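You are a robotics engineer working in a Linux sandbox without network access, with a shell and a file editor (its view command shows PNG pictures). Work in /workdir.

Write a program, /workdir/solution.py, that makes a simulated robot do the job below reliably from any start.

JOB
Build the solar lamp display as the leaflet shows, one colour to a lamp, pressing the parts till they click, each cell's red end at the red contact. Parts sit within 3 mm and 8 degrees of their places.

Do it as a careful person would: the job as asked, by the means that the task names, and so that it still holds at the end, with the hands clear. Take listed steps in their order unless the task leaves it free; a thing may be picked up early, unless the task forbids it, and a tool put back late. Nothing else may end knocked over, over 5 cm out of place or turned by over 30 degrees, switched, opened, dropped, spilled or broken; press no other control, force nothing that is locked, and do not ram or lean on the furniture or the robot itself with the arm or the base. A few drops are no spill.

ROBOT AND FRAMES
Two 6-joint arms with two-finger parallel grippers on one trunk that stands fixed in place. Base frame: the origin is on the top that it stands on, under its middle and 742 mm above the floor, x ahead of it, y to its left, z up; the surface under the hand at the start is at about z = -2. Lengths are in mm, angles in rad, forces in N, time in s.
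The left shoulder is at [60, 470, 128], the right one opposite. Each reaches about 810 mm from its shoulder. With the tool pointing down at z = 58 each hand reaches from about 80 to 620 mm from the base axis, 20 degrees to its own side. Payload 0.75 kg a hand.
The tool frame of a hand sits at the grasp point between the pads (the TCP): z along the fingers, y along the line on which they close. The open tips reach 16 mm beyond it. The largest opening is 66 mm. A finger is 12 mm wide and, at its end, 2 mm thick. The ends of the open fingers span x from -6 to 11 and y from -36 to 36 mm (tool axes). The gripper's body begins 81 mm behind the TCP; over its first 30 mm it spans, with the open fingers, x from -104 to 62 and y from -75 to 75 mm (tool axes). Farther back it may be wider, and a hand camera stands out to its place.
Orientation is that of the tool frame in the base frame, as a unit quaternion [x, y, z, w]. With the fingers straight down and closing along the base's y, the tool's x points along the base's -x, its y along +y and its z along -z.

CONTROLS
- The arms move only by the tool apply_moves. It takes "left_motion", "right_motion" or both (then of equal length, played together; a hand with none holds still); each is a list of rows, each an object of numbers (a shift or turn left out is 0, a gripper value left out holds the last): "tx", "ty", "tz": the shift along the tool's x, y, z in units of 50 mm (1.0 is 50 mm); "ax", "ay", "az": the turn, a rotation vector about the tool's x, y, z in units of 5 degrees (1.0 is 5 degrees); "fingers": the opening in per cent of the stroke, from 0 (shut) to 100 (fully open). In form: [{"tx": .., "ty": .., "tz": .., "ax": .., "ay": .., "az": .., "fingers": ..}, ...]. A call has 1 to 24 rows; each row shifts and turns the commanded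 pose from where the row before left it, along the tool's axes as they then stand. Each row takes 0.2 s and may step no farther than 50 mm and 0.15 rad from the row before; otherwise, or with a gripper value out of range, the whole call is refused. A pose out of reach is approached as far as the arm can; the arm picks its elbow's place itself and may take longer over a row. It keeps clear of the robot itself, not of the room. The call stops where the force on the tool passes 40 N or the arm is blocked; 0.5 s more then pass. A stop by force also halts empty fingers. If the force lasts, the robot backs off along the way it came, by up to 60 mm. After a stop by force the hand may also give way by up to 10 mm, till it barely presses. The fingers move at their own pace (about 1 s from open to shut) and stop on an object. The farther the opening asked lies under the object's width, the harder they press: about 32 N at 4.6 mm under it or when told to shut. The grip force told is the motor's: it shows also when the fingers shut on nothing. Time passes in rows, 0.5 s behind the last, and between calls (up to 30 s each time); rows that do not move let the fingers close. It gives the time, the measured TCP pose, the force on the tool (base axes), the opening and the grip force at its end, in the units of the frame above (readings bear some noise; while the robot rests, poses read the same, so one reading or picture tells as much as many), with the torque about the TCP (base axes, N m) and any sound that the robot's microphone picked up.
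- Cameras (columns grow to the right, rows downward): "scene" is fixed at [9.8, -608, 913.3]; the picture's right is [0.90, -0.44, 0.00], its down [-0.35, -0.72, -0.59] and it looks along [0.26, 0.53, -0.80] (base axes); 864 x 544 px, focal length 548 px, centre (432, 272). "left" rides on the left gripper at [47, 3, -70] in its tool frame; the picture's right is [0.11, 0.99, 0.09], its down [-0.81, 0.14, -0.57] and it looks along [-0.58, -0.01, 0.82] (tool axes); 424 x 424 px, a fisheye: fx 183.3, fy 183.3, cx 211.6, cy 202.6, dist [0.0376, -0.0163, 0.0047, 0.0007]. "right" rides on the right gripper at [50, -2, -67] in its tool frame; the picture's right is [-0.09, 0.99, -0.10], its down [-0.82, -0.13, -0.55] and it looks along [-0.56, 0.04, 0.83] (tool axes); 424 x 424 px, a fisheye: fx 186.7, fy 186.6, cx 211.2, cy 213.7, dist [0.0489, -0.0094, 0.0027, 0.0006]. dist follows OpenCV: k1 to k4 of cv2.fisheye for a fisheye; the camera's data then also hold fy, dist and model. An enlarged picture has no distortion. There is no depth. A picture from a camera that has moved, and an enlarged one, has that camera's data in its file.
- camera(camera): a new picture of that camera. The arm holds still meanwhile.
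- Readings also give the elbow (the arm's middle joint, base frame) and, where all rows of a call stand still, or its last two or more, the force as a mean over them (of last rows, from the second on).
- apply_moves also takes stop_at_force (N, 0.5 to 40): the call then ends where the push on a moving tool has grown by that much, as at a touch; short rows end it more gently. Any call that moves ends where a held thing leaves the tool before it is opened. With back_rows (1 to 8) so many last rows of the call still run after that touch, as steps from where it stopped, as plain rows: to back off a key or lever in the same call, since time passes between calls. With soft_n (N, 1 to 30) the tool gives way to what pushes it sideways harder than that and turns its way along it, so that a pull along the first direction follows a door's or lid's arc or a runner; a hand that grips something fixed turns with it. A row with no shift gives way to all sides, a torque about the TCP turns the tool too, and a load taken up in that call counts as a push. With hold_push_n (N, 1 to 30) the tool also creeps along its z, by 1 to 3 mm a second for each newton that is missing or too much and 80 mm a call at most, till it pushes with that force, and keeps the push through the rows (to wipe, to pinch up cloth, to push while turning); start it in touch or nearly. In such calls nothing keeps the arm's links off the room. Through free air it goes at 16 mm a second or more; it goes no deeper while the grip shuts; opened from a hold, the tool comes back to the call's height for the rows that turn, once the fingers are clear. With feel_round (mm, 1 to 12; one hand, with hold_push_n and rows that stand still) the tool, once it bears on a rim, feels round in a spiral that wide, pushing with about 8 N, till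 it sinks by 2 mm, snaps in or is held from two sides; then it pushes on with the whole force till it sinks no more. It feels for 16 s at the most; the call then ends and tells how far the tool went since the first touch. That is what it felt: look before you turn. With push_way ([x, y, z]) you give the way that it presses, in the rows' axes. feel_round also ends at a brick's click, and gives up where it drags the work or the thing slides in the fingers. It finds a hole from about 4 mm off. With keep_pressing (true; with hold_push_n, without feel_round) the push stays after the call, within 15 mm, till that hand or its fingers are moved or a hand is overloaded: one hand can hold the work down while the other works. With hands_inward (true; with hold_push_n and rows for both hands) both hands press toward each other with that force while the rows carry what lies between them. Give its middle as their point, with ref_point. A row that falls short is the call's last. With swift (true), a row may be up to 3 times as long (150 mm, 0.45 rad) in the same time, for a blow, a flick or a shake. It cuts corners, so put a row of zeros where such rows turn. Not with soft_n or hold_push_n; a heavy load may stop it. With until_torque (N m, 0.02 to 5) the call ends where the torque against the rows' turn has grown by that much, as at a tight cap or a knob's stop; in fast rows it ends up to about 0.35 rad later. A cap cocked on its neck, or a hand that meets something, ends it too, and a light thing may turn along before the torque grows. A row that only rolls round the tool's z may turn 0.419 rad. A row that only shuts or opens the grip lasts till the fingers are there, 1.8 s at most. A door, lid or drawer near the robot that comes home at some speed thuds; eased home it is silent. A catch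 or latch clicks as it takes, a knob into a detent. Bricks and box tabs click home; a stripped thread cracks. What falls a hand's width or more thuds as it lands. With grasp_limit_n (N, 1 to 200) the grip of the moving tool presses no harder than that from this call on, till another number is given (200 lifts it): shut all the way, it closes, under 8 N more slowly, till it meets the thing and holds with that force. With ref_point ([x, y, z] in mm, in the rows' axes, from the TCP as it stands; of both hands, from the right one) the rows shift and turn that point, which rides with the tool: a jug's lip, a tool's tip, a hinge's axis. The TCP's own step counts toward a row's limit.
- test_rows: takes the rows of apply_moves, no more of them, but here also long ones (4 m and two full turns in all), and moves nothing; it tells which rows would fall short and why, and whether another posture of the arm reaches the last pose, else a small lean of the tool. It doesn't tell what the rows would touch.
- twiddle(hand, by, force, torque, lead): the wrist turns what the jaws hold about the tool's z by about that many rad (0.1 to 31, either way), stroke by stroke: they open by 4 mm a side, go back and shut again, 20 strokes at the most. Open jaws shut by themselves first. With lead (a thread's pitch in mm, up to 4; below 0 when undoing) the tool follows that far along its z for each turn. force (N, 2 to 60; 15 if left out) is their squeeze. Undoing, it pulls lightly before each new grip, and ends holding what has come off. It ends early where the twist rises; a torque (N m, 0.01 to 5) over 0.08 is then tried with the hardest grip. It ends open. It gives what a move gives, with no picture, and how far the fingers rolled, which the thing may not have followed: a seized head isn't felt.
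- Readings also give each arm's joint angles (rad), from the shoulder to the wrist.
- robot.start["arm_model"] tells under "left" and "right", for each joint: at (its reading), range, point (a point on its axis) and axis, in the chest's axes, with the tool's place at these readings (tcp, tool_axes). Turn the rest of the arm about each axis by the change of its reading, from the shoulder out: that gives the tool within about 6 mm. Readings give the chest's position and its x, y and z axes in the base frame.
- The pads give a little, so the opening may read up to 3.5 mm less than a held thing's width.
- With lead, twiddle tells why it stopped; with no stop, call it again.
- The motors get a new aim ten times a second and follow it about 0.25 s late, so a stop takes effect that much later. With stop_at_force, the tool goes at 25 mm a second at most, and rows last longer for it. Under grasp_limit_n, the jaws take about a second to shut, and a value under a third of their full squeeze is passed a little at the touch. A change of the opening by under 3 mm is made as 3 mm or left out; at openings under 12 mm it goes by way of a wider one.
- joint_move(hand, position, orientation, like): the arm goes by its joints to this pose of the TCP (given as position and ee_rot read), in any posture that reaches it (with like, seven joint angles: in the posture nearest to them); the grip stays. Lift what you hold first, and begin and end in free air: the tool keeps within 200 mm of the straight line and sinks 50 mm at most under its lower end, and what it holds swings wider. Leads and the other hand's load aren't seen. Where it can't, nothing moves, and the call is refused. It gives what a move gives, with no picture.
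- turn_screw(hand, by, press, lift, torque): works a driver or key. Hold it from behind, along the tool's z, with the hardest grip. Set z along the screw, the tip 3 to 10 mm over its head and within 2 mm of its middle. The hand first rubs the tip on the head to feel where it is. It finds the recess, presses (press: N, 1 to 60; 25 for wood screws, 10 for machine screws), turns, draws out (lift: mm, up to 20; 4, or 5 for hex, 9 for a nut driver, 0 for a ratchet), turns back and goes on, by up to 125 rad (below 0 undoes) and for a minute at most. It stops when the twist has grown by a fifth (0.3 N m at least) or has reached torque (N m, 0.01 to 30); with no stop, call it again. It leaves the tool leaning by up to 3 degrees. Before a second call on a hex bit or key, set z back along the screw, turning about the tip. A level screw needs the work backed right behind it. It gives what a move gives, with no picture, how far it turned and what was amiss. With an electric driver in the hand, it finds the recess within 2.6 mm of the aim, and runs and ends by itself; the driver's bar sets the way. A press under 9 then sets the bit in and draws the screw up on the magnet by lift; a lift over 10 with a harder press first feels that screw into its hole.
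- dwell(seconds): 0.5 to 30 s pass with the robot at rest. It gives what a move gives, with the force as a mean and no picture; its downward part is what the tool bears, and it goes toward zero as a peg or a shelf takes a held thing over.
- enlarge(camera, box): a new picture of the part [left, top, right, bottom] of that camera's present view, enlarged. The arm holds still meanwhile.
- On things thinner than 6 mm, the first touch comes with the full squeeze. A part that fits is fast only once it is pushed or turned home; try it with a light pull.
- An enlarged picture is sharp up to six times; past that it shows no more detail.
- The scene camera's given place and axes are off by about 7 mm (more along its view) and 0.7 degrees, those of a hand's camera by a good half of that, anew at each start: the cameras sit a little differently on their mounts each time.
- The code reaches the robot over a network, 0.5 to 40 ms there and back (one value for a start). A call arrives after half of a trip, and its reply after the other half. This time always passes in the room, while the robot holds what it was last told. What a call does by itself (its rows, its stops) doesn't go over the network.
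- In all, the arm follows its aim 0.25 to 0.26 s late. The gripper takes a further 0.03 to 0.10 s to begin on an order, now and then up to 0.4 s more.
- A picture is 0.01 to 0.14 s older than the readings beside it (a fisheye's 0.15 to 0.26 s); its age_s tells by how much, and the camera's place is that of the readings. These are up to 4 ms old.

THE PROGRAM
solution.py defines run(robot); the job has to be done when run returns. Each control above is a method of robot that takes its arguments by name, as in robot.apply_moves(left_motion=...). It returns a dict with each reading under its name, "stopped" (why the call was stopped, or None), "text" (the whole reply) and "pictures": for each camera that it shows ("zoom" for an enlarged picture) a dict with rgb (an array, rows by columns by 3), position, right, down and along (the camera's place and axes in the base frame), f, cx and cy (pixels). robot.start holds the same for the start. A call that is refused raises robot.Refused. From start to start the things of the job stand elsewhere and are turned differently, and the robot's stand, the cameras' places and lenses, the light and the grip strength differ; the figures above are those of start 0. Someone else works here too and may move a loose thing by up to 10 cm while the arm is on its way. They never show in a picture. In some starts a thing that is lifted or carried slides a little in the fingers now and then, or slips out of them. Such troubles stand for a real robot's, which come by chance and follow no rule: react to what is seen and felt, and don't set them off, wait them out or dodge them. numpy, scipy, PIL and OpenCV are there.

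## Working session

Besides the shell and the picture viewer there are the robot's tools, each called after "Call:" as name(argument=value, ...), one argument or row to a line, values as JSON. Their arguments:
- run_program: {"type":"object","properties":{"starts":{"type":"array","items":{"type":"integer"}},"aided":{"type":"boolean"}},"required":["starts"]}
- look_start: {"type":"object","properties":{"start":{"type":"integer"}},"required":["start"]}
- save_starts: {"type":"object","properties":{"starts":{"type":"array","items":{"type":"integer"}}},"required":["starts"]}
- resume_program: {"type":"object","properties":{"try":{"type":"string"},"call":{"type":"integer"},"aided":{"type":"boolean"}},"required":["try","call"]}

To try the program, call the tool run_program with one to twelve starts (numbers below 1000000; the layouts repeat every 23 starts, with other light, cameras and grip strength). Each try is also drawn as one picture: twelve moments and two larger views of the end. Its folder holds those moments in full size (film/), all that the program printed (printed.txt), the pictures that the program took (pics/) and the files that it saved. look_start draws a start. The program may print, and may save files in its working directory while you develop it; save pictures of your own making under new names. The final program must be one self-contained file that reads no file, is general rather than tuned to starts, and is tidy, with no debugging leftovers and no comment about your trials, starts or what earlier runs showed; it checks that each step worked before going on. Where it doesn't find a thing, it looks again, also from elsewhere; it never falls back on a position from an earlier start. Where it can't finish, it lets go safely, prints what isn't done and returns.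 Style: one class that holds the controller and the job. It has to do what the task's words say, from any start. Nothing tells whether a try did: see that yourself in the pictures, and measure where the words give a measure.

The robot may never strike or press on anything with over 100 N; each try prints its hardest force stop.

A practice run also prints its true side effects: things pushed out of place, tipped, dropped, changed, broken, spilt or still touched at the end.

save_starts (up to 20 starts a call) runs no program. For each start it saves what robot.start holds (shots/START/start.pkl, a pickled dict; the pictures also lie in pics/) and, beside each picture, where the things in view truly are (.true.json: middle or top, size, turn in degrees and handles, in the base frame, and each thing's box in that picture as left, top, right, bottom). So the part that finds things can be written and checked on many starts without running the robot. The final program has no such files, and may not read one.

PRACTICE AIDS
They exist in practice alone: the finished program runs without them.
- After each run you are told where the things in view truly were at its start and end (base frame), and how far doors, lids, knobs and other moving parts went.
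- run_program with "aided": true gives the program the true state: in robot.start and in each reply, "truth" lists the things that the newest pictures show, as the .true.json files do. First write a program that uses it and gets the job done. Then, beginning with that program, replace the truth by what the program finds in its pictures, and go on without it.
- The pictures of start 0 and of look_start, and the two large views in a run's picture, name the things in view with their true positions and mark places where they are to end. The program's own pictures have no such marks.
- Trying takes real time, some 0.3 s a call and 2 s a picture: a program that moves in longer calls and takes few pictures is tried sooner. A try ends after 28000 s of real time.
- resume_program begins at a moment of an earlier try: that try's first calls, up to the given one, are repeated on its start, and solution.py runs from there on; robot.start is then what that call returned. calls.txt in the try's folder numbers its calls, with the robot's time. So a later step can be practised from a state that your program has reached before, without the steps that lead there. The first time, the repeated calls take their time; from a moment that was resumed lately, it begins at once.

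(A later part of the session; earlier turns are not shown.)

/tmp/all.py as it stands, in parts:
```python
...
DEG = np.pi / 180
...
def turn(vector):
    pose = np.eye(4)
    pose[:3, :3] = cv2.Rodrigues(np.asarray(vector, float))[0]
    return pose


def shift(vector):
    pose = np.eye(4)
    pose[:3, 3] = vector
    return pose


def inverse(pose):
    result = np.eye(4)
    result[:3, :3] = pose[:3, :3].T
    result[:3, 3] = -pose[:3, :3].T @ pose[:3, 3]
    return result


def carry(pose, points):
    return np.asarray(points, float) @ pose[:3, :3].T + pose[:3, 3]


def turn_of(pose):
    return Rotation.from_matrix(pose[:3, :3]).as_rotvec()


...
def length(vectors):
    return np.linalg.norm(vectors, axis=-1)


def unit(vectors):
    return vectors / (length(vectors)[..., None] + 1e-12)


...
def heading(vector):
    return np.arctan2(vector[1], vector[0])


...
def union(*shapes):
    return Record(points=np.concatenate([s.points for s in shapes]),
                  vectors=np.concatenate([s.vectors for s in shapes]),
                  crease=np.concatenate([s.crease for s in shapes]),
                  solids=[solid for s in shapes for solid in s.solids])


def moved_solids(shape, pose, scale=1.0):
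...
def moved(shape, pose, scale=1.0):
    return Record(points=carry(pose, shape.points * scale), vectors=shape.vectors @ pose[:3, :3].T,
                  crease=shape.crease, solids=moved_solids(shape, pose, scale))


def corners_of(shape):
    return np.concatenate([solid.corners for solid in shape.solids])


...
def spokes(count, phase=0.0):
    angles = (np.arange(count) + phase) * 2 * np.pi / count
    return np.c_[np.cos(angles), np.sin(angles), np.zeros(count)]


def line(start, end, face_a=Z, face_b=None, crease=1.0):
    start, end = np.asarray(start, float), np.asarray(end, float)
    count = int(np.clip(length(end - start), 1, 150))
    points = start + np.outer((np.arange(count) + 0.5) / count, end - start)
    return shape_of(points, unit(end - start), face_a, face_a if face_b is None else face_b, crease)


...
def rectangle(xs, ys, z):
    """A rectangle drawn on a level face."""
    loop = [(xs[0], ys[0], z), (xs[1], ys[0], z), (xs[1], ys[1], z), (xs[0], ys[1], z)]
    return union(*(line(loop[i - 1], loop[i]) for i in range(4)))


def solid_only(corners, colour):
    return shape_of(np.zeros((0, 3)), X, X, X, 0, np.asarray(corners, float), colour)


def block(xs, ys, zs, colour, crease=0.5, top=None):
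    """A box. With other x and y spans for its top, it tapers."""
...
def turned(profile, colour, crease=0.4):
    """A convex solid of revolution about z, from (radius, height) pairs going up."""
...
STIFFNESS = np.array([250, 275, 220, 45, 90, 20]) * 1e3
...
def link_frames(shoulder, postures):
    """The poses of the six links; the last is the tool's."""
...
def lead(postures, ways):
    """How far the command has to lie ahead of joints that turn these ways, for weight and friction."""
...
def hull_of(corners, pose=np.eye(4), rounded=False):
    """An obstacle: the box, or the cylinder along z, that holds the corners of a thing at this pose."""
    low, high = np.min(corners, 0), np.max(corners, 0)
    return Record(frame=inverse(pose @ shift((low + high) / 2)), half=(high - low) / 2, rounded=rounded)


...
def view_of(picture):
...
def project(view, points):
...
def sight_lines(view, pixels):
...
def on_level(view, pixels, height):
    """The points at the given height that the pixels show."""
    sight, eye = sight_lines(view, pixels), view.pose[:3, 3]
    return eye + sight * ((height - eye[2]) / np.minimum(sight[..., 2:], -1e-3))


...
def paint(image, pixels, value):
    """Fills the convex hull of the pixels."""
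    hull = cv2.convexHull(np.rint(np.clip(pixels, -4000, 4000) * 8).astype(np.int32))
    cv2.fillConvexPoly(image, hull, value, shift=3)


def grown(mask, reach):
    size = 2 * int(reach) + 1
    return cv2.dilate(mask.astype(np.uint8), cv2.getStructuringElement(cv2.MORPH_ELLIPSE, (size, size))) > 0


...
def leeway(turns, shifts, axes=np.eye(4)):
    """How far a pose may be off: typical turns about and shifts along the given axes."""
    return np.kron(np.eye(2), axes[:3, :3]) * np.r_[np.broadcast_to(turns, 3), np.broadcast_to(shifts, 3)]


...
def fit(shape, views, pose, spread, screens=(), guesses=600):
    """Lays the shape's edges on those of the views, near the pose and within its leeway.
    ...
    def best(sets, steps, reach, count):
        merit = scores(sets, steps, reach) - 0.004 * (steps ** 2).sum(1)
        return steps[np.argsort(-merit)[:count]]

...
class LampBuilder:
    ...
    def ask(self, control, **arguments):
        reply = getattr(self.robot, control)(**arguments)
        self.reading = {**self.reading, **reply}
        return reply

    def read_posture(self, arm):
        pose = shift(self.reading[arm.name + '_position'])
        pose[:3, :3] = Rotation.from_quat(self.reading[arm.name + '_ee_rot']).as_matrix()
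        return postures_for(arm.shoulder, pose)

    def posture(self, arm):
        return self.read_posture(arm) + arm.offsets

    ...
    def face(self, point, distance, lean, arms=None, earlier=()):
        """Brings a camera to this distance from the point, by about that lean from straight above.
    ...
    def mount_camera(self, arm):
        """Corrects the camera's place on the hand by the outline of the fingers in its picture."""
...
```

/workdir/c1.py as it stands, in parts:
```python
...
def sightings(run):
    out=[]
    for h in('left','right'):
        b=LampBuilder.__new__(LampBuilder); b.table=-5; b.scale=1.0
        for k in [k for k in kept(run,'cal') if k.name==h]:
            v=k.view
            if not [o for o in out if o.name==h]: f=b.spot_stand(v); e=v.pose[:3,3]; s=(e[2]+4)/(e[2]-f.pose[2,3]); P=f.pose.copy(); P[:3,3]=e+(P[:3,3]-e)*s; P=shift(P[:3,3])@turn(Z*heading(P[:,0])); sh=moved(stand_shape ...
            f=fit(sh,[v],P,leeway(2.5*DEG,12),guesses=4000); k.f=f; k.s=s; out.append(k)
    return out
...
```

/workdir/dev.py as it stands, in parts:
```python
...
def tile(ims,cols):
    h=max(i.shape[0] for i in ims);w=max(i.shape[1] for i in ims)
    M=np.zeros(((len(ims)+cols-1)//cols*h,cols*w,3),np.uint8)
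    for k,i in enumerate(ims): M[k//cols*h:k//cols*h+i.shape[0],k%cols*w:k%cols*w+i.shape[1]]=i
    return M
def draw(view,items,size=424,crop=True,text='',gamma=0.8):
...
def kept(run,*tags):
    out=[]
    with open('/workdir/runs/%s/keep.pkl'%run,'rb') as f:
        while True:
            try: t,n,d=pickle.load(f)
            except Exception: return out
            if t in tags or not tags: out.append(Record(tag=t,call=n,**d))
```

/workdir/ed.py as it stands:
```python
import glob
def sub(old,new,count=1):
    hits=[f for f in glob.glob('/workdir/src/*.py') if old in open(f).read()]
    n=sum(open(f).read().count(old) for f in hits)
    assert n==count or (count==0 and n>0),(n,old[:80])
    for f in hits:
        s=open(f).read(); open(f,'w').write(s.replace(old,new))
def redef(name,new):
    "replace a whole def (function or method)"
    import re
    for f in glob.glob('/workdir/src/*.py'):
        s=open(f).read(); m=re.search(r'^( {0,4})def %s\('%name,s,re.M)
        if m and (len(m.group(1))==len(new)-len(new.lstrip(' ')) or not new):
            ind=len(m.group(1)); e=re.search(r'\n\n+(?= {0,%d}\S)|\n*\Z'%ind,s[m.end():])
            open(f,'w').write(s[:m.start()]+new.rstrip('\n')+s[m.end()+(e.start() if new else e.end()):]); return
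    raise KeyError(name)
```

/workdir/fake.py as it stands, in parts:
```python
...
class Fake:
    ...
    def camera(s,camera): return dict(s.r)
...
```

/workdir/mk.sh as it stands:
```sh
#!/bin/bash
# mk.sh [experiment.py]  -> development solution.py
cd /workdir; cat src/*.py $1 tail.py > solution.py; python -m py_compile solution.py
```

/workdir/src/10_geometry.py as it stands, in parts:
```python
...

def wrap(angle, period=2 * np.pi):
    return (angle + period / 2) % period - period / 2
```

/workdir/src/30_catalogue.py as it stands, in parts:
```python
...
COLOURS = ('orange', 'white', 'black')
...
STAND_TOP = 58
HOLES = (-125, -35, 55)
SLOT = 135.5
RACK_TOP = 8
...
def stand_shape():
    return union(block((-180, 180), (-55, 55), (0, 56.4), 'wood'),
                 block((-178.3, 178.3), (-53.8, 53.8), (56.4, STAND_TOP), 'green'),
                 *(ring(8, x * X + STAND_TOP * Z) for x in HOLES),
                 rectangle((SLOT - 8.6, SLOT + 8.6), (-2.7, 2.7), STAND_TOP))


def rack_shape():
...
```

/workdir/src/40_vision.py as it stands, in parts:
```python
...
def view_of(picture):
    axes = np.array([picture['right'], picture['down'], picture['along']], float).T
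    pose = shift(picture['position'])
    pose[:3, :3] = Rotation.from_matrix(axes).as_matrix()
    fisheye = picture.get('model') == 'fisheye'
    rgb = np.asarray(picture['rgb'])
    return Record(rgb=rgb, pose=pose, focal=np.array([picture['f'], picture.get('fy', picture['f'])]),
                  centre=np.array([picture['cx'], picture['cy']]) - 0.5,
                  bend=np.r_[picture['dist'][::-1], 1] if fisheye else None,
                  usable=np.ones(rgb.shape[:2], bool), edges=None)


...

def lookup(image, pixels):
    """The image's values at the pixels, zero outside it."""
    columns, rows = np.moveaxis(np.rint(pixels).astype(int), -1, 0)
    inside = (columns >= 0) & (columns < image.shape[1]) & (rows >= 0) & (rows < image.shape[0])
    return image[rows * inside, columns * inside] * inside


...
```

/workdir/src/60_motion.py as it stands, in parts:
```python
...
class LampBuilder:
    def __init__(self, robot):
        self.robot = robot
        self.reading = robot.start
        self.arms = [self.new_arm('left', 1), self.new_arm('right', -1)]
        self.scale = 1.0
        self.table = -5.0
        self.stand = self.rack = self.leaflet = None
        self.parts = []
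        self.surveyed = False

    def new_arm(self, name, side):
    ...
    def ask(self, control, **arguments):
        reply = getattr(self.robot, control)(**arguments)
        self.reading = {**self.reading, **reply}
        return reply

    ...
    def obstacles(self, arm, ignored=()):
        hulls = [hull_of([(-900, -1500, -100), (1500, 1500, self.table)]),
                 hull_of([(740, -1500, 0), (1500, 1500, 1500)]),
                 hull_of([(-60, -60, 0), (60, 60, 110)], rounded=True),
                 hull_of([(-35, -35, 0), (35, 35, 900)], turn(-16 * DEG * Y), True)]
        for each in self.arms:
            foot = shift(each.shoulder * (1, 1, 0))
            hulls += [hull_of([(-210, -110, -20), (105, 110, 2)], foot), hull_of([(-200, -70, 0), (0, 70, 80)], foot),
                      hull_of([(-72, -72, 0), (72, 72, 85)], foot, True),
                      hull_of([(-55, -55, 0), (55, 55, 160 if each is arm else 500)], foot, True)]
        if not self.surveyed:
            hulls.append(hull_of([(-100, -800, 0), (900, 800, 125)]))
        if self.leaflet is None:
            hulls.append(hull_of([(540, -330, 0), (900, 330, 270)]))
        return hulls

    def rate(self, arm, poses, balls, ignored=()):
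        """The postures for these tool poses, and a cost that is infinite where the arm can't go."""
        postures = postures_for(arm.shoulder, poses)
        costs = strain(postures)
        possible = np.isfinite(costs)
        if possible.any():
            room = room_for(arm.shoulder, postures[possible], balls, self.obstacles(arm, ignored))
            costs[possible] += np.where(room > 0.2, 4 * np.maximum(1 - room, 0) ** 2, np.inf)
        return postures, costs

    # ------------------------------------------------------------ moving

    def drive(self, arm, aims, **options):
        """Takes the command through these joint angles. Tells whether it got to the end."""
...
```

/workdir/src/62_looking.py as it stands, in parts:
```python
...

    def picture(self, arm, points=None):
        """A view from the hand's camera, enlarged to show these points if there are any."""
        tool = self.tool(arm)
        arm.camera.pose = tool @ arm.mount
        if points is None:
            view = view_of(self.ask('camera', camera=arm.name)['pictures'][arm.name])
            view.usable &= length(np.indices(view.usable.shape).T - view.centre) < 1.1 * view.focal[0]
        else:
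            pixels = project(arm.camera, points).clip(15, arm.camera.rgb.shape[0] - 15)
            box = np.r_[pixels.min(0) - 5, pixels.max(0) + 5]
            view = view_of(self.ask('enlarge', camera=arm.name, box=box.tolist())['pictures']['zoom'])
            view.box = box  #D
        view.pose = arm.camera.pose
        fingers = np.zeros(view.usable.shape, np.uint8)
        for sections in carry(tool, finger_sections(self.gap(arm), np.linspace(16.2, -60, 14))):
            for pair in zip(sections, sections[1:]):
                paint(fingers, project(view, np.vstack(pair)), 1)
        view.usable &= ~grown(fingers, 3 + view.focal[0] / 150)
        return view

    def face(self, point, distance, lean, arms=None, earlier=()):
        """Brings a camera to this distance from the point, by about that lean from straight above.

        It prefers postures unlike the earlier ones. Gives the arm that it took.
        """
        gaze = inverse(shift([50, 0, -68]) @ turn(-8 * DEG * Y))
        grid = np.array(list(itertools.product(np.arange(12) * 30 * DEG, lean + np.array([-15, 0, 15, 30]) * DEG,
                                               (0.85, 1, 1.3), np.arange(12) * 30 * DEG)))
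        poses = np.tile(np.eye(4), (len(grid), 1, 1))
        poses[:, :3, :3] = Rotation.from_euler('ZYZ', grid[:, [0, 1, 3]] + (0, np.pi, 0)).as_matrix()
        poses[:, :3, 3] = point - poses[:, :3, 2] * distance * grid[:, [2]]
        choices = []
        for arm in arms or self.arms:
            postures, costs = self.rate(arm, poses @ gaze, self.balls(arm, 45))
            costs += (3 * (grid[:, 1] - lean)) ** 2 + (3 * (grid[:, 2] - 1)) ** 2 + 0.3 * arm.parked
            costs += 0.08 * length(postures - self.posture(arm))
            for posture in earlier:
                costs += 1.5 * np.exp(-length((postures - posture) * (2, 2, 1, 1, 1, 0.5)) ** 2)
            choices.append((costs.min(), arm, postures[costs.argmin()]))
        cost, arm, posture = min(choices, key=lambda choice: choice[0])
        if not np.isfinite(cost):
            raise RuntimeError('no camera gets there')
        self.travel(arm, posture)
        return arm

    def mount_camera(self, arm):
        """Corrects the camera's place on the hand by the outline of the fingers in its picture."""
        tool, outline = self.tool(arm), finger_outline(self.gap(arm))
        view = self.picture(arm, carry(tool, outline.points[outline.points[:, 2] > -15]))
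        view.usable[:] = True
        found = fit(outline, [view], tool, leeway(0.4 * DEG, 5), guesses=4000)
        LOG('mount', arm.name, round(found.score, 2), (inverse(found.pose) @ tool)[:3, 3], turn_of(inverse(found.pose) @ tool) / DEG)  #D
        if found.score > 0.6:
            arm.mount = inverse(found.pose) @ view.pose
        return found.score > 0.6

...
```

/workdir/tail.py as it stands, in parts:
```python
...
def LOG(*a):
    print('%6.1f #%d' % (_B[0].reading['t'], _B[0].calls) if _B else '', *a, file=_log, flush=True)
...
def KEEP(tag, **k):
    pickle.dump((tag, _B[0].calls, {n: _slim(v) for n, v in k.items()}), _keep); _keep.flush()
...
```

View /workdir/v/b.png

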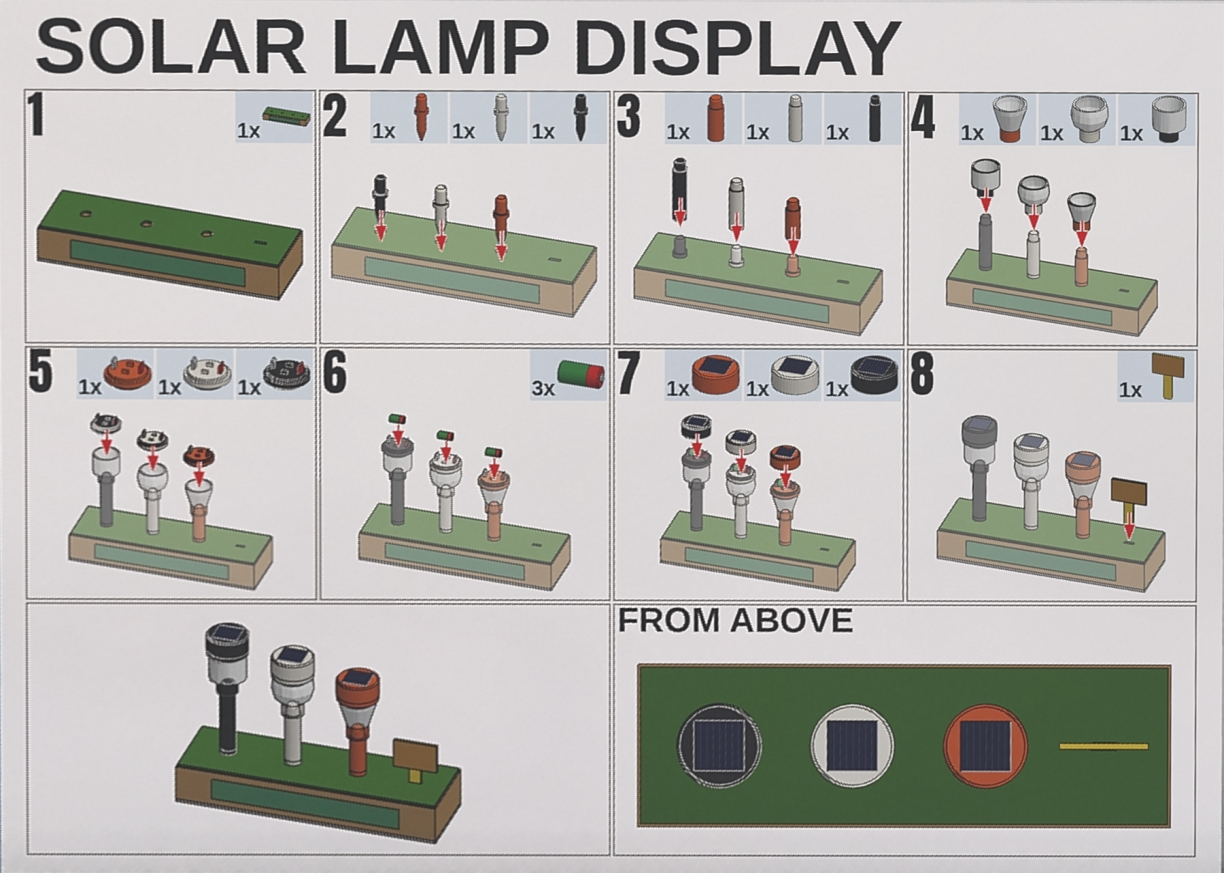

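```bash
cd /workdir; export OPENBLAS_NUM_THREADS=1; cat >> src/30_catalogue.py <<'E'
SHEET = turn(-90 * DEG * Z) @ turn(57.5 * DEG * X)
PLAN_MIDDLE, PLAN_SCALE = np.array([97.5, 42.5, 0]), 0.4933


def leaflet_shape():
    """The leaning sheet with the frames of its panels and of its plan of the display."""
    plan = moved(rectangle((-180, 180), (-55, 55), 0), shift(PLAN_MIDDLE), PLAN_SCALE)
    sheet = union(block((-204, 204), (0, 291), (-1, 0), 'white'), rectangle((-195.3, 195.3), (6, 260.5), 0), plan,
                  *(line((-195, y, 0), (195, y, 0)) for y in (90.3, 175.5)),
                  *(line((x, 90 if x else 6, 0), (x, 260, 0)) for x in (-98, 0, 98)))
    return union(moved(sheet, SHEET), solid_only(list(itertools.product((5, 190), (-204, 204), (-1, 0))), 'white'))


E
cat > src/45_colours.py <<'E'
# ---------------------------------------------------------------- colours

def colours_of(view):
    """For each colour of the job, the pixels that have it. The blue table is the yardstick."""
    if view.colours is not None:
        return view.colours
    red, green, blue = np.moveaxis(np.log(cv2.GaussianBlur(view.rgb.astype(np.float32), (0, 0), 0.9) + 6), -1, 0)
    warm, cool, light = red - green, blue - green, (red + green + blue) / 3
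    bluish = (cool - warm > 0.17) & (cool > -0.15) & (warm < -0.08)
    tint, level = (np.median(x[bluish]) for x in (cool - warm, light)) if bluish.mean() > 0.03 else (0.35, 4.7)
    light, tint = light - level, (cool - warm) / tint
    plain = (cool > -0.2) & (warm < 0.2) & (cool - warm > -0.27)
    grey = plain & (tint < 0.55)
    view.colours = {
        'orange': (warm > 0.43) & (cool < -0.3 * warm),
        'red': (warm > 0.45) & (cool >= -0.3 * warm),
        'green': (warm < -0.15) & (cool < -0.3),
        'yellow': (np.abs(warm - 0.1) < 0.2) & (cool < -0.85),
        'white': grey & (light > -0.05),
        'black': grey & (light < 0.05),
        'glass': plain & (light > 0.12) & (tint < 0.8),
        'panel': (cool > 0.12) & (warm > -0.6 * cool),
        'table': bluish & ~grey}
    return view.colours


def patches(mask, least=1):
    """The pixels of the mask's connected patches, the largest first."""
    labels = cv2.connectedComponents(cv2.morphologyEx(mask.astype(np.uint8), cv2.MORPH_OPEN, np.ones((3, 3))))[1]
    sizes = np.bincount(labels.ravel())
    return [np.argwhere(labels == label)[:, ::-1] for label in np.argsort(-sizes) if label and sizes[label] >= least]


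def covered(view, solids):
    """The pixels that show these solids."""
    image = np.zeros(view.usable.shape, np.uint8)
    for solid in solids:
        points = solid.corners
        if len(points) <= 8:
            points = np.linspace(points[:, None], points[None], 12).reshape(-1, 3)
        ahead = unit(points - view.pose[:3, 3]) @ view.pose[:3, 2] > 0.15
        if ahead.any():
            paint(image, project(view, points[ahead]), 1)
    return image > 0


E
python - <<'E'
from ed import *
sub("SLOT = 135.5","SLOT = 135")
sub("edges=None)","edges=None, colours=None)")
sub("def lookup(image",'''def box_for(camera, points):
    """The box of a fisheye's picture whose enlargement just shows the points."""
    local = carry(inverse(camera.pose), points)
    flat = (local[:, :2] / np.maximum(local[:, 2:], 1)).clip(-1.6, 1.6)
    middle, half = (flat.min(0) + flat.max(0)) / 2, np.ptp(flat, axis=0).max() / 2
    wanted = np.arctan(np.clip(middle + max(half, 0.12) * np.array([[-1], [1]]), -1.7, 1.7))
    box = camera.centre + 0.85 * wanted * camera.focal
    for _ in range(10):
        sight = sight_lines(camera, list(itertools.product(*np.linspace(*box, 7).T))) @ camera.pose[:3, :3]
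        angles = np.arctan2(sight[:, :2], sight[:, 2:])
        box += 0.5 * (wanted - [angles.min(0), angles.max(0)]) * camera.focal
    return (box + 0.5).clip(0, camera.usable.shape[::-1]).ravel().tolist()


def lookup(image''')
sub("""        reply = getattr(self.robot, control)(**arguments)
""","""        reply = getattr(self.robot, control)(**arguments)
        self.resting = control != 'apply_moves'
""")
sub("        self.surveyed = False\n","        self.order = None\n        self.surveyed = self.resting = False\n")
sub("""        tool = self.tool(arm)
        arm.camera.pose = tool @ arm.mount
""","""        self.rest()
        tool = self.tool(arm)
        arm.camera.pose = tool @ arm.mount
""")
sub("""            pixels = project(arm.camera, points).clip(15, arm.camera.rgb.shape[0] - 15)
            box = np.r_[pixels.min(0) - 5, pixels.max(0) + 5]
            view = view_of(self.ask('enlarge', camera=arm.name, box=box.tolist())['pictures']['zoom'])
            view.box = box  #D
""","""            view = view_of(self.ask('enlarge', camera=arm.name, box=box_for(arm.camera, points))['pictures']['zoom'])
""")
sub("    def picture(self",'''    def rest(self):
        """Pictures are a little older than the readings, so the arm has to stand still for a moment."""
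        if not self.resting:
            self.ask('dwell', seconds=0.5)

    def picture(self''')
sub("turn(-8 * DEG * Y)","turn(-12 * DEG * Y)")
sub("""        tool, outline = self.tool(arm), finger_outline""","""        self.rest()
        tool, outline = self.tool(arm), finger_outline""")
sub("""        if self.leaflet is None:
            hulls.append(hull_of([(540, -330, 0), (900, 330, 270)]))
        return hulls
""","""        if self.leaflet is None:
            hulls.append(hull_of([(540, -330, 0), (900, 330, 270)]))
        else:
            hulls.append(hull_of([(-207, 0, -200), (207, 295, 3)], self.leaflet.pose @ SHEET))
        for thing in filter(None, (self.stand, self.rack)):
            hulls += [hull_of(solid.corners, thing.pose) for solid in thing.shape.solids]
        for part in self.parts:
            if part.pose is not None and not any(part is other for other in ignored):
                hulls.append(hull_of(corners_of(part.shape), part.pose, part.kind != 'sign'))
        return hulls

    def scenery(self, ignored=()):
        \"\"\"The solids of all things whose place is known.\"\"\"
        things = [thing for thing in (self.stand, self.rack, self.leaflet, *self.parts)
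                  if thing and thing.pose is not None and not any(thing is other for other in ignored)]
        return [solid for thing in things for solid in moved_solids(thing.shape, thing.pose)]
""")
redef('spot_stand','')
sub("def wrap(angle",'''def level(pose, height):
    """The pose set upright at this height."""
    return shift([pose[0, 3], pose[1, 3], height]) @ turn(heading(pose[:, 0]) * Z)


def wrap(angle''')
E
cat > src/64_survey.py <<'E'
    # ------------------------------------------------------------ getting to know the table

    def spot_stand(self, arm):
        """Looks for the stand's green top; its holes tell which way round it is. Gives a view and the fit."""
        point, earlier = np.array([320.0, 0, STAND_TOP]), []
        shape = moved(stand_shape(), np.eye(4), self.scale)
        for _ in range(5):
            self.face(point, 400, 10 * DEG, [arm], earlier)
            earlier.append(self.posture(arm))
            view = self.picture(arm)
            green = colours_of(view)['green']
            for pixels in patches(green & view.usable, 500)[:1]:
                places = on_level(view, pixels, self.table + STAND_TOP * self.scale)
                point[:2], sides, angle = cv2.minAreaRect(places[:, :2].astype(np.float32))
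                pose = shift([*point[:2], self.table]) @ turn((angle + 90 * (sides[1] > sides[0])) * DEG * Z)
                fits = [fit(shape, [view], pose @ turn(way * Z), leeway(2 * DEG, (12, 12, 25)), guesses=4000)
                        for way in (0, np.pi)]
                holes = self.scale * (np.outer(HOLES, X) + STAND_TOP * Z)
                for found in fits:
                    LOG('stand', round(found.score, 2), found.pose[:3, 3], round(heading(found.pose[:, 0]) / DEG, 1), lookup(green, project(view, carry(found.pose, holes))))  #D
                    if found.score > 0.5 and not lookup(green, project(view, carry(found.pose, holes))).any():
                        return view, found
        raise RuntimeError('the stand was not found')

    def calibrate(self):
        """Each hand looks at the stand from many sides. That tells the arms' errors and the sizes."""
        sightings = []
        for arm in self.arms[::-1]:
            earlier = []
            while len(earlier) < 4:
                self.face(np.array([320.0, 0, STAND_TOP]), 400, 10 * DEG, [arm], earlier)
                earlier.append(self.posture(arm))
                if self.mount_camera(arm):
                    break
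            view, found = self.spot_stand(arm)
            for along, distance, lean in ((0, 0, 0), (0, 280, 35), (-70, 200, 10), (60, 220, 40), (-40, 220, 40),
                                          (70, 200, 15), (0, 300, 25), (0, 200, 45)):
                if distance:
                    self.face(carry(self.stand.pose, (along, 0, STAND_TOP)), distance, lean * DEG, [arm], earlier)
                    earlier.append(self.posture(arm))
                    view = self.picture(arm)
                    found = fit(self.stand.shape, [view], self.stand.pose, leeway(1.5 * DEG, 8), guesses=3000)
                KEEP('cal', name=arm.name, view=view, q=self.read_posture(arm), mount=arm.mount, f=found, s=self.scale, lag=arm.aim - self.read_posture(arm))  #D
                if found.score > 0.5:
                    seen = inverse(view.pose) @ found.pose
                    seen[:3, 3] /= self.scale
                    sightings.append(Record(arm=arm, posture=self.read_posture(arm), mount=arm.mount, seen=seen))
                    self.adjust(sightings, level(found.pose, self.table))

    def adjust(self, sightings, guess):
        """Finds the joint offsets, the scale and the stand's pose that explain the sightings best."""
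        owners = [int(sighting.arm is self.arms[1]) for sighting in sightings]
        postures = np.array([sighting.posture for sighting in sightings])

        def decoded(values):
            stand = guess @ shift(values[12:15] * (50, 50, 10)) @ turn(0.1 * values[15] * Z)
            return values[:12].reshape(2, 6) * 1.5 * DEG, stand, 1 + 0.06 * values[16]

        def misses(values):
            offsets, stand, scale = decoded(values)
            errors = []
            for sighting, tool in zip(sightings, link_frames(0 * Z, postures + offsets[owners])[5]):
                seen = shift((scale - 1) * sighting.seen[:3, 3]) @ sighting.seen
                errors.append(inverse(shift(sighting.arm.shoulder) @ tool) @ stand @ inverse(sighting.mount @ seen))
            errors = np.array(errors)
            turns = Rotation.from_matrix(errors[:, :3, :3]).as_rotvec()
            return np.r_[turns.ravel() / (0.4 * DEG), errors[:, :3, 3].ravel(), values]

        result = least_squares(misses, np.zeros(17), method='lm')
        (self.arms[0].offsets, self.arms[1].offsets), pose, self.scale = decoded(result.x)
        self.stand = Record(shape=moved(stand_shape(), np.eye(4), self.scale), pose=pose)
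        self.table = pose[2, 3]
        if len(sightings) % 8 == 0: LOG('adjust', len(sightings), pose[:3, 3], round(heading(pose[:, 0]) / DEG, 1), round(360 * self.scale, 1), result.fun[:-17].reshape(2, -1, 3).std(1).ravel(), result.x[:12] * 1.5)  #D

    def read_leaflet(self):
        """Finds the leaflet and reads from its plan which colour goes into which hole."""
        shape, pose, earlier = leaflet_shape(), shift([570, 0, self.table]), []
        spread = leeway(np.array([0.3, 1, 4]) * DEG, (45, 45, 3))
        for _ in range(5):
            arm = self.face(carry(pose @ SHEET, (0, 90, 0)), 470, 30 * DEG, None, earlier, towards=X)
            earlier.append(self.posture(arm))
            view = self.picture(arm, carry(pose @ SHEET, 140 * Y + spokes(12) * (300, 220, 0)))
            found = fit(shape, [view], pose, spread, guesses=12000)
            found = fit(shape, [view], found.pose, leeway(1 * DEG, 6))
            LOG('leaflet', round(found.score, 2), found.pose[:3, 3], turn_of(found.pose) / DEG)  #D
            KEEP('leaf', view=view, pose=found.pose)  #D
            if found.score < 0.45:
                continue
            pose = found.pose
            self.leaflet = Record(shape=shape, pose=pose)
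            lids = carry(pose @ SHEET, PLAN_MIDDLE + PLAN_SCALE * (np.outer(HOLES, X)[:, None] + 22.5 * spokes(4)))
            view = self.picture(arm, carry(pose @ SHEET, PLAN_MIDDLE + 100 * spokes(8)))
            red, green, blue = (np.median(lookup(channel, project(view, lids)), 1) + 1 for channel in cv2.split(view.rgb))
            KEEP('plan', view=view, pose=found.pose)  #D
            LOG('plan', red, green, blue)  #D
            order = np.where(red > 1.8 * blue, 'orange', np.where(green > 0.6 * green.max(), 'white', 'black'))
            if sorted(order) == sorted(COLOURS):
                self.order = list(order)
                return
        raise RuntimeError('the leaflet could not be read')

    def find_rack(self):
        """Finds the wooden rack that some of the parts lie on."""
        shape, earlier = moved(rack_shape(), np.eye(4), self.scale), []
        for y in (330, 330, 330, -330):
            arm = self.face(np.array([340.0, y, 0]), 440, 10 * DEG, None, earlier)
            earlier.append(self.posture(arm))
            view = self.picture(arm)
            colours = colours_of(view)
            wood = self.open_table(view) & ~np.any(list(colours.values()), 0)
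            for pixels in patches(grown(wood, 2), 1000)[:1]:
                middle = np.percentile(on_level(view, pixels, self.table + 15), (3, 97), axis=0).mean(0)
                view = self.picture(arm, middle + 180 * spokes(12))
                fits = [fit(shape, [view], level(shift(middle), self.table) @ turn(angle * DEG * Z),
                            leeway(np.array([0.3, 0.3, 8]) * DEG, (14, 14, 1.5)), self.scenery(), 1500)
                        for angle in range(0, 360, 30)]
                found = max(fits, key=lambda each: each.score)
                LOG('rack', np.array([f.score for f in fits]), middle, found.pose[:3, 3], turn_of(found.pose) / DEG)  #D
                KEEP('rack', view=view, pose=found.pose)  #D
                if found.score > 0.3:
                    self.rack = Record(shape=shape, pose=level(found.pose, self.table))
                    return

    def open_table(self, view):
        """The pixels within the table's outline that neither the robot nor a known thing covers."""
        outline = np.zeros(view.usable.shape, np.uint8)
        pieces = patches(colours_of(view)['table'] & view.usable, 800)
        if pieces:
            paint(outline, np.vstack(pieces), 1)
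        robot = [turned([(60, 0), (60, 45), (40, 110)], None), moved(turned([(25, 0), (25, 400)], None), turn(-16 * DEG * Y))]
        for arm in self.arms:
            base = union(block((-210, 105), (-107, 107), (-8, 2), None), turned([(70, 0), (70, 90), (45, 200)], None))
            robot.append(moved(base, shift(arm.shoulder * (1, 1, 0))))
        hidden = covered(view, self.scenery([self.rack]) + union(*robot).solids)
        return view.usable & ~grown(hidden | (outline == 0), 5)

    def sightings(self, view):
        """The sight lines to patches that may be parts, the largest first, with their colours."""
        colours, free = colours_of(view), self.open_table(view)
        masks = {'orange': colours['orange'], 'black': colours['black'], 'green': colours['green'],
                 'yellow': colours['yellow'], 'white': colours['white'] | colours['glass']}
        found = [(pixels, colour) for colour, mask in masks.items() for pixels in patches(mask & free, 70)]
        return sorted(found, key=lambda each: -len(each[0]))

E
python - <<'E'
from ed import *
sub("def face(self, point, distance, lean, arms=None, earlier=()):","def face(self, point, distance, lean, arms=None, earlier=(), towards=0 * X):")
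sub("            costs += 0.08 * length(postures - self.posture(arm))\n","            costs += 0.08 * length(postures - self.posture(arm)) - 3 * poses[:, :3, 2] @ towards\n")
sub("It prefers postures unlike the earlier ones. Gives the arm that it took.","It prefers to look towards the given side, and postures unlike the earlier ones. Gives the arm.")
E
cat > x1.py <<'E'
def exp(b):
    b.calibrate(); b.read_leaflet(); b.find_rack()
    KEEP('world',stand=b.stand.pose,rack=b.rack and b.rack.pose,leaflet=b.leaflet.pose,scale=b.scale,table=b.table)
    for i,y in enumerate((520,260,0,-260,-520)):
        for x in (190,500)[::(-1)**i]:
            P=np.array([x,y,0.]); arm=b.face(P,450,10*DEG); v=b.picture(arm,P+215*spokes(12)); KEEP('tile',name=arm.name,P=P,view=v)
            done=getattr(b,'done',[]); b.done=done
            for px,c in b.sightings(v)[:14]:
                p=on_level(v,px.mean(0),b.table+18)
                if any(length(p-q)<25 for q in done): continue
                done.append(p); KEEP('seed',view=b.picture(arm,p+75*spokes(8)),point=p,colour=c,n=len(px))
E
./mk.sh x1.py
```

```text
(no output)
```

Call:
run_program(
  starts=[2,3],
  aided=true,
)

```text
start 2: the program ran to its end; ended at 201 s after 138 calls; force stops 0; side effects: none; picture: runs/014_start2/film.png
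truly, at the start (base frame, mm): lamp display stand middle [339.0, -58.0, 27.0], turned -83.0 degrees; price sign middle [378.0, 186.0, 53.0], turned 9.0 degrees; black lamp spike middle [442.0, 409.0, 6.0], turned 24.0 degrees; black lamp tube middle [411.0, 251.0, 58.0], turned -173.0 degrees; black lamp lens middle [419.0, -528.0, 27.0], turned 62.0 degrees; black lamp head middle [676.0, -425.0, 12.0], turned 13.0 degrees; rechargeable cell middle [191.0, 356.0, 3.0], turned 32.0 degrees; black lamp lid middle [515.0, -6.0, 8.0], turned -23.0 degrees; white lamp spike middle [446.0, 57.0, 7.0], turned -94.0 degrees; white lamp tube middle [500.0, 160.0, 8.0], turned 61.0 degrees; white lamp lens middle [545.0, -187.0, 27.0], turned 151.0 degrees; white lamp head middle [346.0, -342.0, 12.0], turned 1.0 degrees; rechargeable cell middle [252.0, 315.0, 12.0], turned 94.0 degrees; white lamp lid middle [482.0, -412.0, 8.0], turned -91.0 degrees; orange lamp spike middle [195.0, 303.0, 6.0], turned 3.0 degrees; orange lamp tube middle [260.0, 243.0, 16.0], turned -149.0 degrees
truly, at the end (base frame, mm): lamp display stand middle [339.0, -58.0, 27.0], turned -83.0 degrees; price sign middle [378.0, 186.0, 53.0], turned 9.0 degrees; black lamp spike middle [442.0, 409.0, 6.0], turned 24.0 degrees; black lamp tube middle [411.0, 251.0, 58.0], turned -173.0 degrees; black lamp lens middle [419.0, -528.0, 27.0], turned 62.0 degrees; black lamp head middle [676.0, -425.0, 12.0], turned 13.0 degrees; rechargeable cell middle [191.0, 356.0, 3.0], turned 32.0 degrees; black lamp lid middle [515.0, -6.0, 8.0], turned -23.0 degrees; white lamp spike middle [446.0, 57.0, 7.0], turned -94.0 degrees; white lamp tube middle [500.0, 160.0, 8.0], turned 61.0 degrees; white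 lamp lens middle [545.0, -187.0, 27.0], turned 151.0 degrees; white lamp head middle [346.0, -342.0, 12.0], turned 1.0 degrees; rechargeable cell middle [252.0, 315.0, 12.0], turned 94.0 degrees; white lamp lid middle [482.0, -412.0, 8.0], turned -91.0 degrees; orange lamp spike middle [195.0, 303.0, 6.0], turned 3.0 degrees; orange lamp tube middle [260.0, 243.0, 16.0], turned -149.0 degrees

start 3: the program crashed; ended at 184 s after 85 calls; force stops 0; side effects: none; picture: runs/014_start3/film.png
truly, at the start (base frame, mm): lamp display stand middle [315.0, -35.0, 21.0], turned -27.0 degrees; price sign middle [393.0, 154.0, 44.0], turned 4.0 degrees; black lamp spike middle [222.0, 291.0, 2.0], turned 83.0 degrees; black lamp tube middle [431.0, 210.0, 48.0], turned -44.0 degrees; black lamp lens middle [391.0, -277.0, 21.0], turned -154.0 degrees; black lamp head middle [451.0, -344.0, 7.0], turned 149.0 degrees; rechargeable cell middle [250.0, 356.0, -1.0], turned -92.0 degrees; black lamp lid middle [247.0, -539.0, 4.0], turned 73.0 degrees; white lamp spike middle [519.0, 136.0, 2.0], turned 111.0 degrees; white lamp tube middle [536.0, 251.0, 3.0], turned 21.0 degrees; white lamp lens middle [214.0, -330.0, 21.0], turned -16.0 degrees; white lamp head middle [177.0, -636.0, 7.0], turned 99.0 degrees; rechargeable cell middle [313.0, 291.0, 7.0], turned 146.0 degrees; white lamp lid middle [138.0, -354.0, 4.0], turned 94.0 degrees; orange lamp spike middle [181.0, 136.0, 2.0], turned -156.0 degrees; orange lamp tube middle [230.0, 197.0, 3.0], turned 85.0 degrees
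truly, at the end (base frame, mm): lamp display stand middle [315.0, -35.0, 21.0], turned -27.0 degrees; price sign middle [393.0, 154.0, 44.0], turned 4.0 degrees; black lamp tube middle [431.0, 210.0, 48.0], turned -44.0 degrees; black lamp lens middle [391.0, -277.0, 21.0], turned -154.0 degrees; black lamp head middle [451.0, -344.0, 7.0], turned 149.0 degrees; black lamp lid middle [247.0, -539.0, 4.0], turned 73.0 degrees; white lamp spike middle [519.0, 136.0, 2.0], turned 111.0 degrees; white lamp tube middle [536.0, 251.0, 3.0], turned 21.0 degrees; white lamp lens middle [214.0, -330.0, 21.0], turned -16.0 degrees; white lamp head middle [177.0, -636.0, 7.0], turned 99.0 degrees; rechargeable cell middle [313.0, 291.0, 7.0], turned 146.0 degrees; white lamp lid middle [138.0, -354.0, 4.0], turned 94.0 degrees; orange lamp spike middle [181.0, 136.0, 2.0], turned -156.0 degrees; orange lamp tube middle [230.0, 197.0, 3.0], turned 85.0 degrees; orange lamp lens middle [369.0, -504.0, 21.0], turned -155.0 degrees; orange lamp head middle [639.0, -583.0, 7.0], turned -58.0 degrees
Traceback (most recent call last):
  File "solution.py", line 1114, in run
    try: exp(b) if 'exp' in globals() else b.work()
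         ~~~^^^
  File "solution.py", line 1080, in exp
    b.calibrate(); b.read_leaflet(); b.find_rack()
                   ~~~~~~~~~~~~~~^^
  File "solution.py", line 1034, in read_leaflet
    raise RuntimeError('the leaflet could not be read')
RuntimeError: the leaflet could not be read
```

```bash
cd /workdir; cat runs/014_start*/log.txt | cut -c1-220
```

```text
  12.0 #5 mount right 0.9 [-0.7  -3.46 -1.79] [0.37 0.16 0.14]
  14.5 #8 stand 0.56 [331.52 -57.11  24.23] 97.7 [ True  True  True]
  14.5 #8 stand 0.64 [330.67 -57.46  26.53] -82.2 [False False False]
  65.9 #33 adjust 8 [344.18 -61.44 -10.51] -84.1 385.3 [0.96 1.42 0.63 2.13 2.48 1.  ] [ 0.    0.    0.    0.    0.    0.    0.02  0.95 -0.16 -1.44 -0.55  1.63]
  79.7 #38 mount left 0.83 [ 1.21 -1.96 -4.87] [ 0.05 -0.06 -0.08]
  82.2 #41 stand 0.56 [341.15 -53.27  -9.07] 101.7 [ True  True  True]
  82.2 #41 stand 0.64 [339.46 -53.37  -2.53] -77.9 [False False False]
 138.8 #68 adjust 16 [334.24 -57.68  -3.93] -82.7 382.4 [1.43 1.95 0.53 3.18 2.58 1.94] [-0.51 -0.24  0.42  0.15 -0.1   4.28  1.14  0.48 -0.32 -1.34 -0.01  1.27]
 142.3 #71 leaflet 0.48 [577.58  31.1    4.9 ] [-0.59  0.05  2.56]
 142.3 #72 plan [ 75.  193.  176.5] [ 77.  195.5  87. ] [ 77.5 170.   48.5]
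 147.5 #76 rack [0.52 0.53 0.07 0.08 0.08 0.07 0.33 0.32 0.07 0.14 0.08 0.06] [313.98 282.86  11.07] [336.82 282.28  -2.68] [-0.08 -0.09  9.53]
 201.0 #138 real 122 cpu 12
  11.4 #5 mount right 0.87 [-3.76  4.6   8.25] [0.04 0.07 0.18]
  13.9 #8 stand 0.59 [309.78 -34.85 -16.94] 151.9 [ True  True  True]
  13.9 #8 stand 0.66 [308.25 -33.74 -18.73] -28.2 [False False False]
  64.0 #32 adjust 8 [320.08 -32.99 -18.71] -26.9 350.5 [1.53 1.14 0.97 1.85 2.36 2.25] [ 0.    0.    0.    0.    0.    0.    0.02  0.89  0.15 -1.03 -0.99 -1.87]
  78.4 #38 mount left 0.83 [-1.3   1.27  0.8 ] [-0.03 -0.06 -0.15]
  80.9 #41 stand 0.6 [297.22 -39.37 -13.54] 157.4 [ True  True  True]
  80.9 #41 stand 0.68 [299.09 -40.42 -15.35] -22.7 [False False False]
 135.4 #66 adjust 16 [314.64 -34.38 -11.08] -26.2 345.6 [1.57 1.16 0.64 2.27 3.21 2.39] [-0.6   0.27  0.28  2.03 -0.86  4.    0.42  0.35  0.16 -0.95 -0.44 -2.17]
 141.9 #69 leaflet 0.33 [606.62  -4.99  -9.28] [-0.22 -0.    0.9 ]
 154.3 #73 leaflet 0.4 [610.36  -4.61  -9.45] [0.05 0.13 0.1 ]
 158.3 #76 leaflet 0.39 [603.53  -4.22  -8.48] [-0.48  0.63  0.9 ]
 173.0 #81 leaflet 0.37 [586.92  12.33 -13.83] [-0.28 -0.71  2.06]
 184.3 #85 leaflet 0.38 [605.94  13.89 -10.31] [-0.71 -0.44  2.7 ]
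 184.3 #85 Traceback (most recent call last):
  File "solution.py", line 1114, in run
    try: exp(b) if 'exp' in globals() else b.work()
         ~~~^^^
  File "solution.py", line 1080, in exp
    b.calibrate(); b.read_leaflet(); b.find_rack()
                   ~~~~~~~~~~~~~~^^
  File "solution.py", line 1034, in read_leaflet
    raise RuntimeError('the leaflet could not be read')
RuntimeError: the leaflet could not be read

 184.3 #85 real 103 cpu 12
```

```bash
cd /workdir; export OPENBLAS_NUM_THREADS=1; cat > c1.py <<'E'
from dev import *
def tw(v): 
    M=np.tile(np.eye(4),(len(v),1,1)); M[:,:3,:3]=Rotation.from_rotvec(v[:,:3]).as_matrix(); M[:,:3,3]=v[:,3:]; return M
N=['off','mount','comp','play','gain','sin','cos','base','lag']
def solve(S,use,verbose=False):
    Q=np.array([k.q for k in S]); I=np.array([int(k.name=='right') for k in S]); G=-lead(Q,0); M=np.array([k.mount for k in S]); R0=np.array([inverse(k.view.pose)@k.f.pose for k in S]); s0=np.array([k.s for k in S])
    LAG=np.array([k.lag for k in S])-lead(Q,0)
    SH=np.array([shift([60,470-940*i,128.]) for i in I]); W0=level(S[-1].f.pose,-5)
    def res(x,full=True):
        W=W0@shift(x[:3]*50)@turn(Z*x[3]*.1); s=1+x[4]*.1; p={n:np.zeros((len(S),6)) for n in N}
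        for n,v in zip(use,x[5:].reshape(-1,2,6)): p[n]=v[I]
        q=Q+p['off']*2*DEG+p['comp']*G*3+p['play']*np.tanh(G*STIFFNESS/30)*DEG+p['gain']*(Q-Q.mean(0))*.01+(p['sin']*np.sin(Q)+p['cos']*np.cos(Q))*DEG+p['lag']*np.tanh(LAG/.003)*DEG*.5
        T=SH@tw(p['base']*([.5*DEG]*3+[2]*3))@link_frames(0*Z,q)[5]; C=T@shift(-100*Z)@tw(p['mount']*([2*DEG]*3+[2]*3))@shift(100*Z)@M
        R=R0.copy(); R[:,:3,3]*=(s/s0)[:,None]
        E=np.linalg.inv(T)@W@np.linalg.inv(C@R)@T; r=np.c_[Rotation.from_matrix(E[:,:3,:3]).as_rotvec()/DEG*3,E[:,:3,3]]
        return np.r_[np.ravel(r),x] if full else (r,W,s)
    o=least_squares(res,np.zeros(5+12*len(use)),method='lm'); r,W,s=res(o.x,False)
    ev=o.cost+.5*np.linalg.slogdet(o.jac.T@o.jac)[1]
    print('%22s'%'+'.join(use),r.std(0)/[3,3,3,1,1,1],W[:3,3],round(heading(W[:,0])/DEG,1),round(s*360,1),round(o.cost),round(ev))
    if verbose: print(o.x[5:].reshape(-1,12)); 
    return r
if __name__=='__main__':
  for run in sys.argv[1:]:
    S=[k for k in kept(run,'cal') if k.f.score>.5]; print(run,np.array([k.f.score for k in S]))
    solve(S,['off'])
    for n in N[1:]: solve(S,['off',n],n=='mount')
    for n in N[2:]: solve(S,['off','mount',n])
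E
time python c1.py 014_start2 014_start3; python - <<'E'
from dev import *
ims=[draw(k.view,[(leaflet_shape(),k.pose)],480,crop=False) for r in('014_start2','014_start3') for k in kept(r,'leaf','plan')[:3]]
w=kept('014_start2','world')[0]
ims+=[draw(k.view,[(moved(rack_shape(),np.eye(4),w.scale),k.pose)],480,crop=False) for k in kept('014_start2','rack')]
cv2.imwrite('v/a.png',tile(ims,3))
E
```

```text
014_start2 [0.64 0.74 0.73 0.69 0.72 0.74 0.68 0.73 0.64 0.66 0.7  0.73 0.7  0.64 0.64 0.63]
                   off [0.54 0.76 0.2  3.22 2.61 1.95] [334.38 -57.83  -4.26] -82.8 382.5 249 307
             off+mount [0.53 0.73 0.23 3.04 2.49 1.68] [333.36 -58.59  -2.65] -83.0 385.2 216 295
[[-0.29  0.04 -0.05 -0.01  0.07  1.13  0.6   0.33 -0.22 -0.69  0.07  0.39]
 [ 0.03 -0.02  1.13 -0.22 -0.28 -1.88  0.07  0.12  0.39 -0.65  0.63 -2.47]]
              off+comp [0.51 0.84 0.18 2.99 2.59 1.44] [334.97 -59.17  -3.3 ] -82.9 380.9 232 303
              off+play [0.61 0.78 0.21 3.17 2.42 1.93] [333.85 -58.28  -4.08] -82.8 382.7 245 314
              off+gain [0.53 0.81 0.17 3.03 2.51 1.12] [333.17 -58.6   -4.83] -82.8 386.1 216 289
               off+sin [0.52 0.81 0.16 3.18 2.59 1.29] [334.   -58.54  -4.34] -82.9 383.3 230 303
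               off+cos [0.55 0.82 0.21 2.92 2.44 1.24] [333.83 -57.26  -5.53] -82.7 387.1 213 286
              off+base [0.53 0.74 0.2  3.23 2.13 1.63] [337.12 -57.06  -6.4 ] -82.8 384.4 218 282
               off+lag [0.52 0.81 0.17 2.97 2.47 1.73] [334.33 -57.26  -4.57] -82.9 384.1 221 301
        off+mount+comp [0.51 0.79 0.17 2.83 2.46 1.25] [333.92 -59.92  -1.33] -83.1 382.9 200 291
        off+mount+play [0.58 0.71 0.19 2.99 2.34 1.67] [332.68 -59.24  -1.55] -83.0 385.2 210 299
        off+mount+gain [0.51 0.77 0.13 2.86 2.47 1.06] [332.73 -58.24  -2.51] -82.9 385.1 195 288
         off+mount+sin [0.49 0.77 0.14 2.93 2.55 1.22] [333.85 -58.47  -1.93] -83.0 383.8 204 295
         off+mount+cos [0.55 0.8  0.17 2.7  2.32 1.07] [332.87 -56.87  -4.08] -82.8 387.2 191 283
        off+mount+base [0.52 0.7  0.2  3.01 2.17 1.49] [335.77 -57.05  -4.1 ] -82.9 385.8 197 280
         off+mount+lag [0.51 0.77 0.18 2.7  2.42 1.51] [333.09 -58.68  -3.48] -83.0 386.1 194 293
014_start3 [0.66 0.68 0.7  0.66 0.65 0.7  0.67 0.7  0.68 0.71 0.76 0.72 0.76 0.7  0.79 0.69]
                   off [0.61 0.45 0.25 2.24 3.24 2.43] [314.46 -34.4  -10.65] -26.2 345.4 237 296
             off+mount [0.58 0.45 0.25 2.07 3.05 2.37] [312.85 -34.49  -8.34] -26.2 347.1 205 283
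[[-0.4   0.26 -0.07  1.02 -0.3   0.95  0.28  0.24 -0.07 -0.42 -0.09 -0.54]
 [ 0.02  0.14  0.95 -0.94 -0.16 -2.29  0.02  0.07 -0.54 -0.44  0.46 -2.05]]
              off+comp [0.57 0.49 0.22 2.02 3.17 1.98] [312.72 -36.66 -10.32] -26.3 345.1 217 288
              off+play [0.65 0.51 0.23 2.15 3.1  2.43] [314.32 -34.16 -11.38] -26.2 346.2 233 300
              off+gain [0.61 0.46 0.21 2.15 3.11 1.8 ] [310.89 -38.74 -10.89] -26.3 347.5 207 279
               off+sin [0.56 0.5  0.2  1.97 3.25 1.9 ] [312.39 -36.88 -11.08] -26.2 346.8 209 281
               off+cos [0.62 0.43 0.29 2.19 3.03 1.78] [311.15 -38.41 -10.14] -26.3 346.6 206 278
              off+base [0.6  0.42 0.26 2.26 2.8  2.32] [317.11 -33.44 -12.19] -26.0 346.6 208 271
               off+lag [0.66 0.48 0.19 2.14 2.62 2.2 ] [316.47 -33.7   -9.56] -26.2 342.4 204 283
        off+mount+comp [0.56 0.47 0.23 1.89 2.94 1.9 ] [310.99 -37.2   -7.95] -26.3 346.6 183 273
        off+mount+play [0.61 0.49 0.24 2.   2.98 2.36] [312.76 -34.4   -8.83] -26.1 347.3 203 290
        off+mount+gain [0.55 0.47 0.18 2.06 2.88 1.74] [309.94 -39.09  -7.11] -26.4 345.3 177 269
         off+mount+sin [0.54 0.49 0.2  1.83 2.95 1.83] [311.66 -37.61  -8.57] -26.2 347.4 177 269
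         off+mount+cos [0.58 0.46 0.24 2.06 2.77 1.74] [309.71 -39.03  -6.84] -26.3 345.3 175 266
        off+mount+base [0.59 0.42 0.24 2.07 2.74 2.29] [315.24 -33.46  -9.98] -25.9 347.6 187 270
         off+mount+lag [0.62 0.49 0.19 2.03 2.18 2.14] [315.49 -34.19  -6.87] -26.2 343.4 166 264
real	0m3.261s
user	0m3.101s
sys	0m0.100s
```

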